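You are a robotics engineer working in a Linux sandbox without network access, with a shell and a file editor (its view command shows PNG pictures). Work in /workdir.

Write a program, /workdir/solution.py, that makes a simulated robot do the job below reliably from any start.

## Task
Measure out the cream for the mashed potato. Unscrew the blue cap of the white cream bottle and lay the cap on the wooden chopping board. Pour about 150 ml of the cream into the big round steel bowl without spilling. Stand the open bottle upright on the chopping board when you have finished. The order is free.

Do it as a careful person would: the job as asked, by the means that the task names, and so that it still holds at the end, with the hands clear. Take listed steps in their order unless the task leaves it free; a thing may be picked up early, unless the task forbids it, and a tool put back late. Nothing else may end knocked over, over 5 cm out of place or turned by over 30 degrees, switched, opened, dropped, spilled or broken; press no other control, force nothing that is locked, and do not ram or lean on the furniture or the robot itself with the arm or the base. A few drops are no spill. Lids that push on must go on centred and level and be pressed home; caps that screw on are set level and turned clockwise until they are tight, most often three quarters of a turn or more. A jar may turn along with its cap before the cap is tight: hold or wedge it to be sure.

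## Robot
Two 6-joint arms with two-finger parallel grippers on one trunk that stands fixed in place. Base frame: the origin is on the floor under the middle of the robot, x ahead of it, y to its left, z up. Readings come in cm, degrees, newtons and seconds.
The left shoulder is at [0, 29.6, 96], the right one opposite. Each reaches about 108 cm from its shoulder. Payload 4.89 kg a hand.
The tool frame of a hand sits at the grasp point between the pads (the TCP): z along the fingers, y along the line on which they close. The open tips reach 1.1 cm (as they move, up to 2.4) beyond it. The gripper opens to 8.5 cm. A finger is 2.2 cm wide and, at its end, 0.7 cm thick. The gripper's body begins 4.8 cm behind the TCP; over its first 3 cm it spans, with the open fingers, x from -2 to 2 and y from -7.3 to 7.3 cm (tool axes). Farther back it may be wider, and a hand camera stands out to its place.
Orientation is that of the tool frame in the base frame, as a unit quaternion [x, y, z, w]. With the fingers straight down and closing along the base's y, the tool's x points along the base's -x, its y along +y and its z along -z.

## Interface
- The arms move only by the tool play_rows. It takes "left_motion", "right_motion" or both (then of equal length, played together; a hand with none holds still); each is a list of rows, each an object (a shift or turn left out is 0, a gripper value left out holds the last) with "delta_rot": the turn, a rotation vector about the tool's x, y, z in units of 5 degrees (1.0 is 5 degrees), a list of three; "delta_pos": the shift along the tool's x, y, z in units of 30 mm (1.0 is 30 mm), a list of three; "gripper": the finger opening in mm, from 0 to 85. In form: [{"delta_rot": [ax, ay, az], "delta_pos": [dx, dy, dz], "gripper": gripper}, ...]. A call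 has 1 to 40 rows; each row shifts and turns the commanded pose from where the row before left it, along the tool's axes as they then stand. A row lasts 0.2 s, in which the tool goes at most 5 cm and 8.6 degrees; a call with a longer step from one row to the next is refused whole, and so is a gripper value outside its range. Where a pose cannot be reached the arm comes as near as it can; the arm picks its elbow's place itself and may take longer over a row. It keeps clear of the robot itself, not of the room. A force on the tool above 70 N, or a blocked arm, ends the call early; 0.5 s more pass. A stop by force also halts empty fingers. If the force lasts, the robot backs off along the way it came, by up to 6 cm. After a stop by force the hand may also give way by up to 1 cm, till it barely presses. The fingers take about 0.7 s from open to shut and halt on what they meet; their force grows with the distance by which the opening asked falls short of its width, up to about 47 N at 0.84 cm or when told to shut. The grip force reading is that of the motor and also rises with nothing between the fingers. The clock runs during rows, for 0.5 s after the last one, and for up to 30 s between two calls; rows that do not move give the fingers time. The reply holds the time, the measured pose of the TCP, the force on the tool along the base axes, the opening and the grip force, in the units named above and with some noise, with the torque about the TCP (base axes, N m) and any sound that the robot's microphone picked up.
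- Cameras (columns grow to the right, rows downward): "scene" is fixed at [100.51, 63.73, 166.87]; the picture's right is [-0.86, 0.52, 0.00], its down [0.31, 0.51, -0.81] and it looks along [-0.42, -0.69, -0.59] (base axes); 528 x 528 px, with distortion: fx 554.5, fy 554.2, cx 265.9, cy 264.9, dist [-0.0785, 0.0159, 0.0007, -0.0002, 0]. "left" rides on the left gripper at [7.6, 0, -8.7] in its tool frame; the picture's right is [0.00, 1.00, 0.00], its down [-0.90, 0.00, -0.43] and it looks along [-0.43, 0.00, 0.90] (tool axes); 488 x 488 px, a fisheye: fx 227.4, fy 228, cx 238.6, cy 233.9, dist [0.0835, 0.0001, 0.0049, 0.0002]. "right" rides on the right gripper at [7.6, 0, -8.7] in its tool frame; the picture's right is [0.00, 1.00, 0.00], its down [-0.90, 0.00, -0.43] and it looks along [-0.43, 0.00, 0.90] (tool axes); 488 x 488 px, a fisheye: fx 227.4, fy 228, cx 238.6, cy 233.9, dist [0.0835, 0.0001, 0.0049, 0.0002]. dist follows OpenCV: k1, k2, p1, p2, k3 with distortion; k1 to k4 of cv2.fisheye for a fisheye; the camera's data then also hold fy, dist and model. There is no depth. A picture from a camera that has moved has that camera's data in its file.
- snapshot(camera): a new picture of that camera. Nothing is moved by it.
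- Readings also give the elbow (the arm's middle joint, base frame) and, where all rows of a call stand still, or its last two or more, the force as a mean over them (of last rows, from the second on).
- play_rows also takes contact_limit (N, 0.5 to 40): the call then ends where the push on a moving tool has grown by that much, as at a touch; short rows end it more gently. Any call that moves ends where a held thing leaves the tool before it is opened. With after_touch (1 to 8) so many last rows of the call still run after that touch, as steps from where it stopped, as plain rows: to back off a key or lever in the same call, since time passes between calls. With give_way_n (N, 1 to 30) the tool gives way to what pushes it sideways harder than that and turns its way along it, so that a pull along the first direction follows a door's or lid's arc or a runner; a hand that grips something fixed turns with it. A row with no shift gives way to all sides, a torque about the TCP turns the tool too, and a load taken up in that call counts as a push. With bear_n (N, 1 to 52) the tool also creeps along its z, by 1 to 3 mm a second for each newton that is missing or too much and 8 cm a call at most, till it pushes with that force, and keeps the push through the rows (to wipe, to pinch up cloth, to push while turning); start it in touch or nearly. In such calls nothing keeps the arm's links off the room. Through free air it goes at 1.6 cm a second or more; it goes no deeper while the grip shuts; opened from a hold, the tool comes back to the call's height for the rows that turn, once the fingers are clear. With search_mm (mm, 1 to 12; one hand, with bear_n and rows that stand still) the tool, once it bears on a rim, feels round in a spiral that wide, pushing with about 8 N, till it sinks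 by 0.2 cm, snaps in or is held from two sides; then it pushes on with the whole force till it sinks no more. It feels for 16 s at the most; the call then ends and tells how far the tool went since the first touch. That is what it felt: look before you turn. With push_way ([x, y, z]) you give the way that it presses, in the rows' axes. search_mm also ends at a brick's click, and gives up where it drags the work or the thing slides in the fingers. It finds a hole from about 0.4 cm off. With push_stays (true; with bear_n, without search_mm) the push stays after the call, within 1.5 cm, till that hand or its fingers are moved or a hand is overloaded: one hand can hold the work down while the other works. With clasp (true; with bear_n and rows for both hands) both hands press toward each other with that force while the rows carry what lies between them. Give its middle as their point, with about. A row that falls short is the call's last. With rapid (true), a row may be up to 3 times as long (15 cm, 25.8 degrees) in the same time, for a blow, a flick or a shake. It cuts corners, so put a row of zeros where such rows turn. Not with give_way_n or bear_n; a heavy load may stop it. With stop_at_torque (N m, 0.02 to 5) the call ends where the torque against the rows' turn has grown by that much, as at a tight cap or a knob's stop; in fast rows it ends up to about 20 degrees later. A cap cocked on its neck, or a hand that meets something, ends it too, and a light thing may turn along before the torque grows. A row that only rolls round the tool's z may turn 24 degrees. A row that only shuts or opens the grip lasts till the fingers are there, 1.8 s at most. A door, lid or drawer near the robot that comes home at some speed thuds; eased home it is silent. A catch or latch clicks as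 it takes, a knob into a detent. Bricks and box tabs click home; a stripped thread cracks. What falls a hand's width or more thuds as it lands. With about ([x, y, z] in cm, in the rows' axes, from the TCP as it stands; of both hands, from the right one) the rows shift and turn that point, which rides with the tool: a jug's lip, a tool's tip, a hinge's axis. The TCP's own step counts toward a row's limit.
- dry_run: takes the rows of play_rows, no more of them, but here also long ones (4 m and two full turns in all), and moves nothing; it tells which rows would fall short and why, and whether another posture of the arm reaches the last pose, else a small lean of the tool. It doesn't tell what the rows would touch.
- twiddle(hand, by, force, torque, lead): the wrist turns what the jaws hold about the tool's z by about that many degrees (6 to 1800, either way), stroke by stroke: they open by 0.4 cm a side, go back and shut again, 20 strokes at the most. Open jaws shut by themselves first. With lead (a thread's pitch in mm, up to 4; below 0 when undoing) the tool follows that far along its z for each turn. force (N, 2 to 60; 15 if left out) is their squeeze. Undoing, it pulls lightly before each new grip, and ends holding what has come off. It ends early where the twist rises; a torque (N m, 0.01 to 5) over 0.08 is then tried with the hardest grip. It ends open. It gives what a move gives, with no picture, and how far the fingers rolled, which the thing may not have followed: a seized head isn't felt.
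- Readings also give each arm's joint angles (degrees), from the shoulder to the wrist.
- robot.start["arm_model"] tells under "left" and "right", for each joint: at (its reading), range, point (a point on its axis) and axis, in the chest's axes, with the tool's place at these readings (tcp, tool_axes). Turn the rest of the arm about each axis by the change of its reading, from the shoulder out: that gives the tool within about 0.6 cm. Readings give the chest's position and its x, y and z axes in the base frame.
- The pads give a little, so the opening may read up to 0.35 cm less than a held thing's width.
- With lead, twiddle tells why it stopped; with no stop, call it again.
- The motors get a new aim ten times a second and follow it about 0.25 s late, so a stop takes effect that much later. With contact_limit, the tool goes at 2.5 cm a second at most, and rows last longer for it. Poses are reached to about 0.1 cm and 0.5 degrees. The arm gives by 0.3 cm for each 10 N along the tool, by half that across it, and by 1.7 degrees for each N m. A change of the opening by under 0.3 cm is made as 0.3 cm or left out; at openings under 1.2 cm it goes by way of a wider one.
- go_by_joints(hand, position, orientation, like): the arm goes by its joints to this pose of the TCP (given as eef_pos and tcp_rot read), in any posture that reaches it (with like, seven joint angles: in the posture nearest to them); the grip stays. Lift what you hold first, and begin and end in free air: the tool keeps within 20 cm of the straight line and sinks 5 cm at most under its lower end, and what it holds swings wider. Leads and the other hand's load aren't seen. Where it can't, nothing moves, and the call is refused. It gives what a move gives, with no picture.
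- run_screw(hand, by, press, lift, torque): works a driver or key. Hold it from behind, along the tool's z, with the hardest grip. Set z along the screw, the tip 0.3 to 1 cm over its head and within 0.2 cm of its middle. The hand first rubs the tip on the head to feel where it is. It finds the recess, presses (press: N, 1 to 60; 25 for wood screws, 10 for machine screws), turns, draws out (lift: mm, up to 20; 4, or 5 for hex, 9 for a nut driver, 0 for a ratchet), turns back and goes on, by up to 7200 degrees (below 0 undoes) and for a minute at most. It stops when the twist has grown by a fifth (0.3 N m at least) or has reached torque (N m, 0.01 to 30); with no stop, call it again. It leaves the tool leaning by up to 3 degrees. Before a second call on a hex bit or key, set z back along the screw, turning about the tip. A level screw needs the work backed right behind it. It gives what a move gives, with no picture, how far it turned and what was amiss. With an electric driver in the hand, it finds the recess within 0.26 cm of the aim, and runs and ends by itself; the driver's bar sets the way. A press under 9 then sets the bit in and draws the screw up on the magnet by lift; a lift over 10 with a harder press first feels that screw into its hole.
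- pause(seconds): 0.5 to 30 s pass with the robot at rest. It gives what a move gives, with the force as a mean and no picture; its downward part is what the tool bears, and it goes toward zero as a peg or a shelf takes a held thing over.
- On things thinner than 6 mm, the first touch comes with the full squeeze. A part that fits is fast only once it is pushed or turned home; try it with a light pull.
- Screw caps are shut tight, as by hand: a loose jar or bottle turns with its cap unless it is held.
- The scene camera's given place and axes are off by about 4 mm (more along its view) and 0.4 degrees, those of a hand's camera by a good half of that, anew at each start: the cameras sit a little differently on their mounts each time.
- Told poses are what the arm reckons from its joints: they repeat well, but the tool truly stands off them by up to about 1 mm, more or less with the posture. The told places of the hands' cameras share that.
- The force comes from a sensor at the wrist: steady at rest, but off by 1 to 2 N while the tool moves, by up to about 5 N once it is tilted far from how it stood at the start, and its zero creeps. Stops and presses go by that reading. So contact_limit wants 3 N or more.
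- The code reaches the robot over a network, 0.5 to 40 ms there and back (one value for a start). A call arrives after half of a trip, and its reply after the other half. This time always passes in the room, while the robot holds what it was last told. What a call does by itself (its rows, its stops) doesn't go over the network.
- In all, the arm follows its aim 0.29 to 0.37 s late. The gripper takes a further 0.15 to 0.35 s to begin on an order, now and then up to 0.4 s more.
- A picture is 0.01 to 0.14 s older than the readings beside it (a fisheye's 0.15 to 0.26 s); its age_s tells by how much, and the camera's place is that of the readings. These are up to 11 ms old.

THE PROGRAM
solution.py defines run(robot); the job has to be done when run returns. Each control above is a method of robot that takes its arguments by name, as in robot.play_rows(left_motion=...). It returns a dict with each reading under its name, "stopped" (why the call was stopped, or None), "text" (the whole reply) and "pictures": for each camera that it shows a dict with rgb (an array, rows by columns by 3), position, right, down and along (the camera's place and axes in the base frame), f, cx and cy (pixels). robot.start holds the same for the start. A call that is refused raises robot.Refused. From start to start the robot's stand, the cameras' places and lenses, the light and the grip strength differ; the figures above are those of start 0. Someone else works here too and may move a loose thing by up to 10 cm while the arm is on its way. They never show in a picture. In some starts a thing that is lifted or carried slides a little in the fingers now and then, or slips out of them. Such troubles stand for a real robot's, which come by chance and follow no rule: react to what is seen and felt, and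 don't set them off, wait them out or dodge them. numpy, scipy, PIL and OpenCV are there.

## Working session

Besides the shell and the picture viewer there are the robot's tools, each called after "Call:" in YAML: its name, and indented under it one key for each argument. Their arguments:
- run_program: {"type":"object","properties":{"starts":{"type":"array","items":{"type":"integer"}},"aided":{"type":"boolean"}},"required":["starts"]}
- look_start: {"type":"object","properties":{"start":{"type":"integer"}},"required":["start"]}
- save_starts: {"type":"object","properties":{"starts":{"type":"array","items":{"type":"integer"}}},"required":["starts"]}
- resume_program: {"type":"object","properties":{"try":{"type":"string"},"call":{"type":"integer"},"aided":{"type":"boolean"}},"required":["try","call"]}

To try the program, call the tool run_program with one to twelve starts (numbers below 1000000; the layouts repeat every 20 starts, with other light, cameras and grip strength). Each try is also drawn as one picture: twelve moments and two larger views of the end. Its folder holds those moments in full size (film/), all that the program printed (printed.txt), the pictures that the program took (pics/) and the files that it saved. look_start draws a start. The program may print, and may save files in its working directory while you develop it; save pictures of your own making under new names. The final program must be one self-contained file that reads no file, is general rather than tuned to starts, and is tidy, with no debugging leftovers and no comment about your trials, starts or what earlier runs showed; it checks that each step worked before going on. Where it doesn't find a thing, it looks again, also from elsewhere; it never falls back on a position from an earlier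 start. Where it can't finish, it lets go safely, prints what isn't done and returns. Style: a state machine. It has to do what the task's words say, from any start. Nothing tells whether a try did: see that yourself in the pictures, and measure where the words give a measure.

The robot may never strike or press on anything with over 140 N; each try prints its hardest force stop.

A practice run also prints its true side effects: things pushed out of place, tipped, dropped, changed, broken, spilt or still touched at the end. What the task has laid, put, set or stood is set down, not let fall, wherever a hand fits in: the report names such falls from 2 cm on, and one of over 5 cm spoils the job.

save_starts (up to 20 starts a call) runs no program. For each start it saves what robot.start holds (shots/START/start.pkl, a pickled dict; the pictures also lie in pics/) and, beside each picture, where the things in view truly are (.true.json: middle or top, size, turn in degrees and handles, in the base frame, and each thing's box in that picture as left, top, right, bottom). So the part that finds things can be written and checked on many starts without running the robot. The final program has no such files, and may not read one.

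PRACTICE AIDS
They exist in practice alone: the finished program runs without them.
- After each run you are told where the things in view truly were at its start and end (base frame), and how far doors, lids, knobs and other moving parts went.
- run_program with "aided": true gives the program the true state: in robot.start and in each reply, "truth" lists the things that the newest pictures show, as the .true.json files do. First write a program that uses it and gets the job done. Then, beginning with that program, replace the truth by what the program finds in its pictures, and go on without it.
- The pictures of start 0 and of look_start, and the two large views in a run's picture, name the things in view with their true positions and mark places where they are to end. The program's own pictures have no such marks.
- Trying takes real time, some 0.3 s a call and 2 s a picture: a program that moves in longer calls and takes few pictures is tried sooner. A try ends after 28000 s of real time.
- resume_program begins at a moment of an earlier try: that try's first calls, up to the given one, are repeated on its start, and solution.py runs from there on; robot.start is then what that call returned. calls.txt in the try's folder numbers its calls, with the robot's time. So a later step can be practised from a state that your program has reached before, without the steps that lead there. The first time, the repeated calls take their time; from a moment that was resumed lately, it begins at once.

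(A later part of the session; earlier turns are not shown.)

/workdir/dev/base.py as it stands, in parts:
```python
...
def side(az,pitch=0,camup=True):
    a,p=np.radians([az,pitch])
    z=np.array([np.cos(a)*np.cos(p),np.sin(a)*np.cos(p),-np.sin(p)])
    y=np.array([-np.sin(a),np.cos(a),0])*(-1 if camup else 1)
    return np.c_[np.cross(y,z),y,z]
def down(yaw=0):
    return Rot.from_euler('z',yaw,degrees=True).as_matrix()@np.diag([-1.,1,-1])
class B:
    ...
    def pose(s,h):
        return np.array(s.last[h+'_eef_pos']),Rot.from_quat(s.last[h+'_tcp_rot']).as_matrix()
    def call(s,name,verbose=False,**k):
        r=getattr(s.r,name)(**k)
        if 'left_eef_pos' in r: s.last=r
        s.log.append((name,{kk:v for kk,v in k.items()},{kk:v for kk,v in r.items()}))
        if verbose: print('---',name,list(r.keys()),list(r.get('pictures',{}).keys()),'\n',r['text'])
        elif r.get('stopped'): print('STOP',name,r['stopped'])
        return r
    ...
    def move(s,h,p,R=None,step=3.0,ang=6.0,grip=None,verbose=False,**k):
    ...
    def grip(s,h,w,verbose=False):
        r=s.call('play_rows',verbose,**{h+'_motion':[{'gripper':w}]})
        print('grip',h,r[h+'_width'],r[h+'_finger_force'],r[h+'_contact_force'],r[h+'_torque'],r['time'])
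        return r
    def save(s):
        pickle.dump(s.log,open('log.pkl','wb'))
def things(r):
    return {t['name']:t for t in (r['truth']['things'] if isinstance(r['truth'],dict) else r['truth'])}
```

View /workdir/view/m.png

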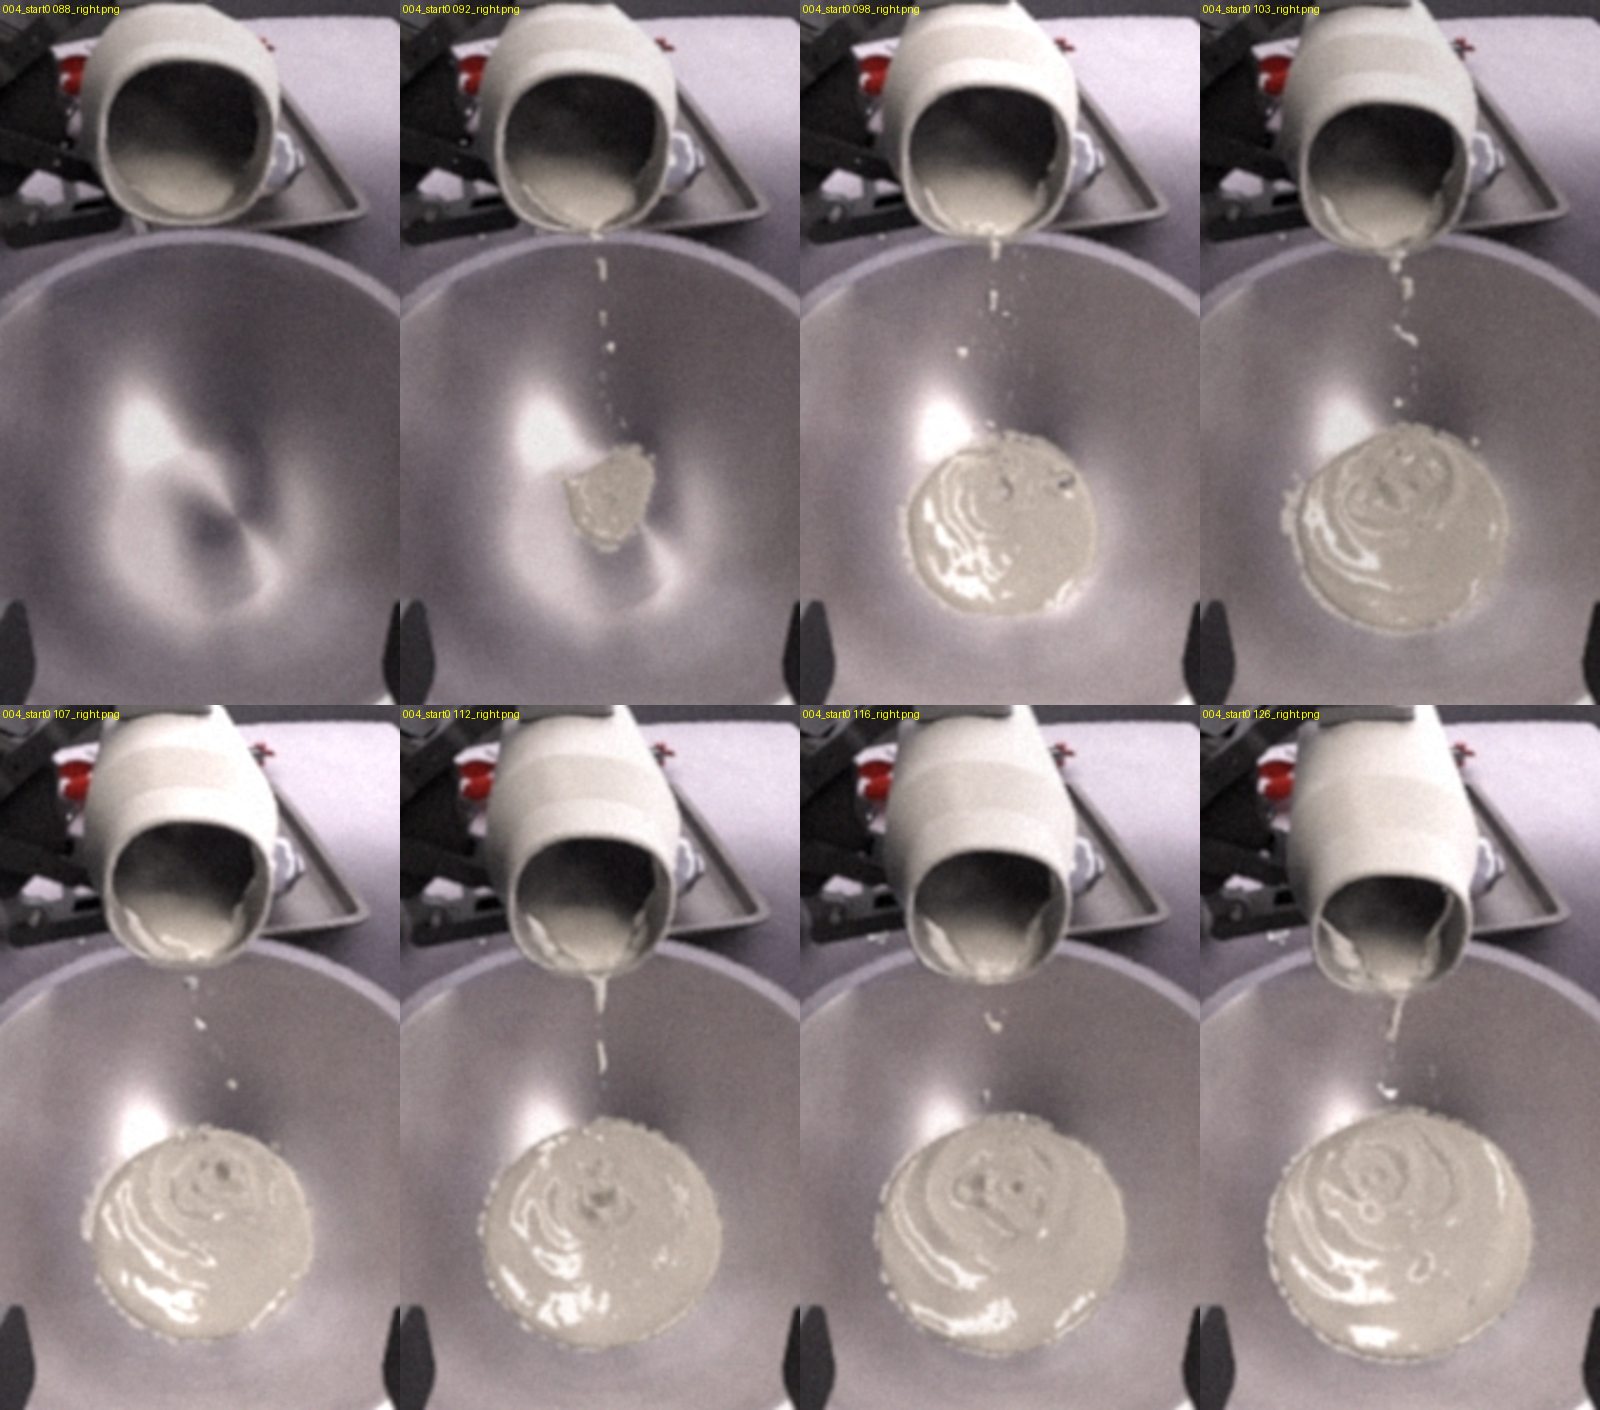

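```bash
cd /workdir; cat > dev/vis.py <<'E'
import cv2
import numpy as np
from scipy.optimize import least_squares
from scipy.signal import fftconvolve
from scipy.spatial.transform import Rotation

# Sizes of the things (cm).
BOTTLE_HEIGHT, BOTTLE_RADIUS, NECK_RADIUS = 17.4, 3.45, 2.6
CAP_RADIUS, CAP_HEIGHT, CAPPED_HEIGHT = 3.15, 1.4, 17.7
BOWL_RADIUS, BOWL_HEIGHT = 14.7, 11.8
BOARD_LENGTH, BOARD_WIDTH, BOARD_HEIGHT = 43.0, 31.0, 3.3
MILL_RADIUS, MILL_HEIGHT = 2.7, 14.6
UP = np.array([0.0, 0.0, 1.0])


def circle(count):
    angle = np.arange(count) * 2 * np.pi / count
    return np.stack([np.cos(angle), np.sin(angle), np.zeros(count)], axis=1)


class View:
    """A picture with its camera's model."""

    def __init__(self, picture):
        self.rgb = np.asarray(picture["rgb"], np.float32)
        self.position = np.array(picture["position"], float)
        self.axes = np.array([picture["right"], picture["down"], picture["along"]], float)
        self.focal = np.array([picture["f"], picture.get("fy", picture["f"])], float)
        self.centre = np.array([picture["cx"], picture["cy"]], float)
        self.dist = np.array(picture.get("dist", np.zeros(5)), float)
        self.fisheye = picture.get("model") == "fisheye"

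    def project(self, points):
        local = (np.asarray(points, float) - self.position) @ self.axes.T
        xy, depth = local[..., :2], local[..., 2]
        k = self.dist
        if self.fisheye:
            off = np.maximum(np.linalg.norm(xy, axis=-1), 1e-9)
            angle = np.arctan2(off, depth)
            a2 = angle ** 2
            bent = angle * (1 + a2 * (k[0] + a2 * (k[1] + a2 * (k[2] + a2 * k[3]))))
            flat = xy * (bent / off)[..., None]
        else:
            x, y = np.moveaxis(xy / np.maximum(depth, 1e-3)[..., None], -1, 0)
            r2 = np.minimum(x * x + y * y, 2.0)
            gain = 1 + r2 * (k[0] + r2 * (k[1] + r2 * k[4]))
            flat = np.stack([x * gain + 2 * k[2] * x * y + k[3] * (r2 + 2 * x * x),
                             y * gain + 2 * k[3] * x * y + k[2] * (r2 + 2 * y * y)], axis=-1)
        return flat * self.focal + self.centre

    def rays(self, pixels):
        matrix = np.array([[self.focal[0], 0, self.centre[0]], [0, self.focal[1], self.centre[1]], [0, 0, 1]])
        undo = cv2.fisheye.undistortPoints if self.fisheye else cv2.undistortPoints
        flat = undo(np.asarray(pixels, float).reshape(-1, 1, 2), matrix, self.dist).reshape(-1, 2)
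        ways = np.c_[flat, np.ones(len(flat))] @ self.axes
        return ways / np.linalg.norm(ways, axis=1, keepdims=True)

    def sample(self, points, image=None):
        """The picture's values at a 2-D array of points, and which of these lie in view."""
        pixels = self.project(points).astype(np.float32)
        height, width = self.rgb.shape[:2]
        seen = (pixels > 2).all(-1) & (pixels < [width - 3, height - 3]).all(-1)
        if self.fisheye:
            seen &= np.linalg.norm(pixels - self.centre, axis=-1) < 1.15 * self.focal[0]
        values = cv2.remap(self.rgb if image is None else image, pixels, None, cv2.INTER_LINEAR,
                           borderMode=cv2.BORDER_REPLICATE)
        return values, seen


def level_grid(centre, reach, height, step):
    """Points of a level square: rows run along x, columns along y."""
    offsets = np.arange(-reach, reach + step / 2, step)
    x, y = np.meshgrid(centre[0] + offsets, centre[1] + offsets, indexing="ij")
    return np.stack([x, y, np.full_like(x, height)], axis=-1)


# ---- the cap

DIRECTIONS = circle(24)[:, :2]
CAP_EDGES = np.vstack([CAP_RADIUS * circle(48), CAP_RADIUS * circle(48) - CAP_HEIGHT * UP])


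def blue_outlines(view):
    """How far each deep blue patch reaches in each of DIRECTIONS."""
    red, green, blue = np.moveaxis(cv2.GaussianBlur(view.rgb, (0, 0), 0.7), -1, 0)
    other = np.maximum(red, green)
    mask = ((blue > 1.36 * other + 5) & (green < 1.6 * red + 12)).astype(np.uint8)
    mask = cv2.morphologyEx(mask, cv2.MORPH_CLOSE, np.ones((3, 3), np.uint8))
    mask = cv2.morphologyEx(mask, cv2.MORPH_OPEN, np.ones((3, 3), np.uint8))
    outlines = []
    for contour in cv2.findContours(mask, cv2.RETR_EXTERNAL, cv2.CHAIN_APPROX_NONE)[0]:
        area = cv2.contourArea(contour)
        if area > 60 and area > 0.7 * cv2.contourArea(cv2.convexHull(contour)):
            outlines.append((contour[:, 0] @ DIRECTIONS.T).max(0))
    return outlines


def outline_gap(view, outline, top):
    """The gap (cm) between an outline and that of a level cap whose top's middle is at `top`."""
    reach = (view.project(top + CAP_EDGES) @ DIRECTIONS.T).max(0)
    return (reach - outline) * np.linalg.norm(top - view.position) / view.focal[0]


def fit_cap(sights, guess):
    fit = least_squares(lambda top: np.concatenate([outline_gap(v, o, top) for v, o in sights]),
                        guess, loss="soft_l1", f_scale=0.15, max_nfev=30)
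    return fit.x, float(np.sqrt(np.mean(fit.fun ** 2)))


def cap_candidates(view):
    """(misfit, top, outline) of each blue patch that has the cap's shape, placed by its size."""
    found = []
    for outline in blue_outlines(view):
        middle = 2 * outline @ DIRECTIONS / len(DIRECTIONS)
        width = (outline[:12] + outline[12:]).max()
        distance = 2 * CAP_RADIUS * view.focal[0] / width
        top, misfit = fit_cap([(view, outline)], view.position + distance * view.rays(middle)[0])
        found.append((misfit, top, outline))
    return sorted(found, key=lambda item: item[0])


# ---- round rims

def ring_scores(view, grid, radii):
    """For each point of a level grid: how well edges run round it at these radii (0 to 1)."""
    step = grid[1, 0, 0] - grid[0, 0, 0]
    image, seen = view.sample(grid)
    grey = cv2.GaussianBlur(np.log(image.mean(-1) + 25), (0, 0), 1.0)
    slope = (cv2.Sobel(grey, cv2.CV_32F, 0, 1) + 1j * cv2.Sobel(grey, cv2.CV_32F, 1, 0)) / 8
    field = seen * slope ** 2 / (np.abs(slope) ** 2 + 0.02 ** 2)
    half = int(max(radii) / step) + 3
    offsets = np.arange(-half, half + 1) * step
    place = offsets[:, None] + 1j * offsets[None, :]
    ring = sum(np.exp(-0.5 * ((np.abs(place) - radius) / (0.7 * step)) ** 2) for radius in radii)
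    return fftconvolve(field, ring * np.exp(-2j * np.angle(place)) / ring.sum(), mode="same").real


def find_bowl(views, around, reach, counter):
    grid = level_grid(around, reach + BOWL_RADIUS, counter + BOWL_HEIGHT, 0.3)
    score = np.mean([ring_scores(view, grid, [BOWL_RADIUS - 0.15, BOWL_RADIUS - 1.3]) for view in views], axis=0)
    best = np.unravel_index(np.argmax(score), score.shape)
    return grid[best], float(score[best]), score


# ---- the board

def wood_mask(view):
    red, green, blue = np.moveaxis(cv2.GaussianBlur(view.rgb, (0, 0), 1.0), -1, 0)
    return ((red > 1.42 * blue + 6) & (red > 1.12 * green) & (green > 0.9 * blue)).astype(np.float32)


def find_board(view, around, counter):
    step = 0.5
    grid = level_grid(around, 75, counter + BOARD_HEIGHT, step)
    wood, seen = view.sample(grid, wood_mask(view))
    mask = ((wood > 0.5) & seen).astype(np.uint8)
    mask = cv2.morphologyEx(mask, cv2.MORPH_CLOSE, np.ones((5, 5), np.uint8))
    mask = cv2.morphologyEx(mask, cv2.MORPH_OPEN, np.ones((7, 7), np.uint8))
    contours = cv2.findContours(mask, cv2.RETR_EXTERNAL, cv2.CHAIN_APPROX_NONE)[0]
    if not contours:
        return None
    contour = max(contours, key=cv2.contourArea)
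    corners = cv2.boxPoints(cv2.minAreaRect(contour))[:, ::-1] * step + grid[0, 0, :2]
    sides = sorted([corners[1] - corners[0], corners[2] - corners[1]], key=np.linalg.norm)
    return corners.mean(0), [np.linalg.norm(s) for s in sides], np.degrees(np.arctan2(sides[1][1],sides[1][0]))%180, cv2.contourArea(contour)*step**2
E
cat > dev/t1.py <<'E'
import sys,pickle,json,time; sys.path.insert(0,'dev')
from vis import *
np.set_printoptions(precision=2,suppress=True,linewidth=220)
for s in range(20):
    d=pickle.load(open(f'shots/{s}/start.pkl','rb'))
    T={t['name']:t for t in json.load(open(f'shots/{s}/pics/000_scene.true.json'))['things']}
    cap=np.array(T['cream cap']['centre'])+[0,0,.7]; bowl=np.array(T['steel mixing bowl']['centre']); board=np.array(T['chopping board']['top'])
    V={c:View(p) for c,p in d['pictures'].items()}
    t=time.time()
    print(s,[(round(m,2),(p-cap).round(1).tolist()) for m,p,o in cap_candidates(V['scene'])][:3])
    c,sc,S=find_bowl([V['scene']],[65,0],60,90)
    i=np.unravel_index(S.argmax(),S.shape); S2=S.copy(); S2[max(0,i[0]-12):i[0]+12,max(0,i[1]-12):i[1]+12]=0
    bd=find_board(V['scene'],[65,0],90)
    print('    bowl',(c-bowl)[:2],round(sc,2),round(S2.max(),2),'board',bd[0]-board[:2],np.array(bd[1]),round(bd[2]),round(bd[3]),round(time.time()-t,2))
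E
python3 dev/t1.py
```

```text
0 [(0.05, [-1.4, -3.8, -2.4]), (0.32, [-89.9, -69.7, 12.8]), (0.86, [-56.3, 13.9, 12.4])]
    bowl [-0.  -0.7] 0.89 0.38 board [ 0.3  -1.51] [32.31 42.98] 88 1020 0.14
1 [(0.1, [-0.2, -2.0, 2.5])]
    bowl [-0.4  0.3] 0.7 0.28 board [-0.7   0.12] [31.51 44.46] 88 1282 0.09
2 [(0.04, [-0.6, -1.6, -1.2]), (0.62, [-48.6, -16.8, 27.9]), (1.28, [18.1, -18.9, 17.9])]
    bowl [0.1 0.6] 0.89 0.35 board [-0.16 -4.98] [31.58 33.22] 87 882 0.07
3 [(0.07, [-0.2, 1.0, -0.6])]
    bowl [-0.  -0.3] 0.8 0.32 board [-0.38 -5.17] [31.61 54.1 ] 88 1408 0.07
4 [(0.07, [-1.1, -2.5, 2.8])]
    bowl [-0.6 -1. ] 0.82 0.37 board [-0.79  3.24] [30.54 35.58] 87 535 0.07
5 [(0.1, [0.4, -3.1, 3.0])]
    bowl [0.8 0.3] 0.7 0.3 board [ 0.52 -0.13] [31.12 43.76] 88 705 0.09
6 [(0.07, [-0.1, -1.9, 2.8])]
    bowl [ 0.1 -0.3] 0.8 0.32 board [-0.29 -0.43] [31.49 43.73] 88 1260 0.08
7 [(0.15, [-0.9, -1.1, 1.1])]
    bowl [-0.9 -0. ] 0.75 0.32 board [-0.88 -2.24] [31.77 47.94] 88 1390 0.07
8 [(0.05, [-2.2, -2.3, -3.4]), (0.41, [-32.3, 19.7, 60.9]), (1.24, [-90.6, -27.9, -5.0])]
    bowl [-0.6 -0.1] 0.92 0.3 board [-0.75 -0.43] [31.84 44.07] 87 1181 0.08
9 [(0.05, [-0.7, -1.7, -3.7]), (1.01, [-68.2, -0.1, 15.0]), (1.35, [22.6, -13.7, 33.7])]
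    bowl [0.8 1.2] 0.94 0.29 board [1.14 0.69] [31.61 41.45] 88 1107 0.07
10 [(0.11, [-0.7, -1.7, -1.5]), (0.42, [-29.0, 23.3, 25.5]), (0.64, [-45.7, 24.4, 18.5])]
    bowl [ 0.7 -0. ] 0.9 0.35 board [1.01 0.99] [32.52 45.16] 87 1102 0.08
11 [(0.17, [-1.1, 9.3, -6.4])]
    bowl [0.3 0.9] 0.72 0.26 board [-0.6  -3.01] [32.53 57.44] 87 1529 0.07
12 [(0.06, [0.9, -2.1, 1.4])]
    bowl [ 0.9 -2.2] 0.8 0.36 board [ 0.13 -1.37] [31.39 43.37] 87 1283 0.08
13 [(0.04, [-0.4, -2.4, -4.0])]
    bowl [0.5 0.9] 0.95 0.32 board [0.74 1.91] [31.58 45.19] 88 1153 0.07
14 [(0.09, [0.3, -0.3, 0.4])]
    bowl [ 0.4 -0.3] 0.75 0.31 board [ 0.24 -0.95] [31.46 45.14] 87 1324 0.06
15 [(0.09, [1.9, -0.9, 2.3]), (1.43, [-10.3, -43.0, 52.6])]
    bowl [1.8 0.3] 0.82 0.32 board [1.06 0.28] [31.61 43.7 ] 87 1294 0.07
16 [(0.07, [1.0, 0.0, 1.6]), (0.67, [-17.1, -17.9, 34.9]), (0.84, [-47.0, -15.2, 21.2])]
    bowl [ 0.4 -0.6] 0.9 0.35 board [0.5  0.02] [33.45 43.96] 87 1395 0.08
17 [(0.11, [0.4, -3.1, 2.2])]
    bowl [-0.3 -0.9] 0.78 0.3 board [-0.35 -0.68] [31.16 43.7 ] 87 1174 0.07
18 [(0.08, [-0.3, -1.3, 2.5])]
    bowl [-1.2  0.6] 0.72 0.3 board [-1.18  0.61] [31.83 44.21] 88 1308 0.07
19 [(0.07, [-0.1, -0.3, 0.6]), (0.38, [-22.1, 36.6, 23.4]), (0.49, [-101.1, -90.4, 4.0])]
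    bowl [-0.  -0.3] 0.86 0.36 board [ 0.26 -0.2 ] [32.84 46.71] 87 1078 0.09
```

```bash
cd /workdir; cat > dev/e4.py <<'E'
def both(b,L=None,Rr=None,step=4.0,ang=8.0):
    rows={}
    for h,w in (('left',L),('right',Rr)):
        if w is not None: rows[h+'_motion']=b.rows(*b.pose(h),[(np.array(p,float),R) for p,R in w],step,ang)
    n=max(map(len,rows.values()))
    for k in rows: rows[k]+= [{}]*(n-len(rows[k]))
    for i in range(0,n,40): b.call('play_rows',**{k:v[i:i+40] for k,v in rows.items()})
def run(robot):
    b=B(robot); known={}
    def look(tag,*cams):
        for c in cams:
            r=b.call('snapshot',camera=c)
            for n,t in things(r).items():
                p=t.get('centre',t.get('top')); key=(tuple(p),t.get('yaw'),t.get('tilt'))
                if n in known and known[n]!=key and 'foil' not in n: print('  T',tag,n,known[n],'->',key)
                known[n]=key
        print(tag,'t',b.last['time'],'L',b.last['left_eef_pos'],b.last['left_width'],b.last['left_contact_force'])
        return np.array(known['cream cap'][0])
    for n,t in things(robot.start).items(): known[n]=(tuple(t.get('centre',t.get('top'))),t.get('yaw'),t.get('tilt'))
    both(b,[([40,14,128],down(0))],[([58,-34,130],down(0))])
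    c=look('survey','right','scene')
    az=[-25,-10,5,20][int(robot.start['left_eef_pos'][0]*100)%4]; print('az',az)
    R=side(-15)
    b.call('go_by_joints',hand='left',position=[48,8,122],orientation=list(Rot.from_matrix(R).as_quat()),like=[27,10,0,90,80,-90,0])
    c=look('flip','scene')
    R=side(az)
    for i in range(3):
        g=np.array([c[0],c[1],98.0])
        both(b,[(g-R[:,2]*14+[0,0,8],R),(g-R[:,2]*14,R)] if i==0 else [(g-R[:,2]*14,R)],[(c+[-4,-4,17],side(0,80,False))])
        c2=look('pre','left','right','scene')
        if np.linalg.norm(c2-c)<0.5: break
        c=c2
    print(b.r.dry_run(right_motion=b.rows(*b.pose('right'),[(np.array([90,10,108.]),down(0))],50,90)))
    b.move('left',g-R[:,2]*7,R)
    c2=look('near','left')
    if np.linalg.norm(c2-c)>0.5: b.save(); return
    b.move('left',g,R,step=1.5)
    c2=look('at','left')
    b.grip('left',0)
    look('gripped','left','right')
    b.move('left',g+[0,0,3],R,step=1.5)
    look('lift','left')
    both(b,[(g+[-4,0,16],R),([66,30,114],side(-15))],[([55,-34,130],down(0))],step=2.5,ang=5)
    look('bowl','left','scene')
    b.move('left',[66,30,114],side(-15)@Rot.from_euler('z',30,degrees=True).as_matrix())
    look('tilt','left')
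    b.move('left',[66,30,114],side(-15))
    b.move('left',g+[-4,0,16],R,step=2.5)
    look('back','left')
    b.move('left',g+[0,0,3],R,step=2.5)
    b.move('left',g-[0,0,1],R,step=.5,contact_limit=5)
    look('down','left','scene')
    b.grip('left',85)
    b.save()
E
cat dev/base.py dev/e4.py > solution.py
```

```text
(no output)
```

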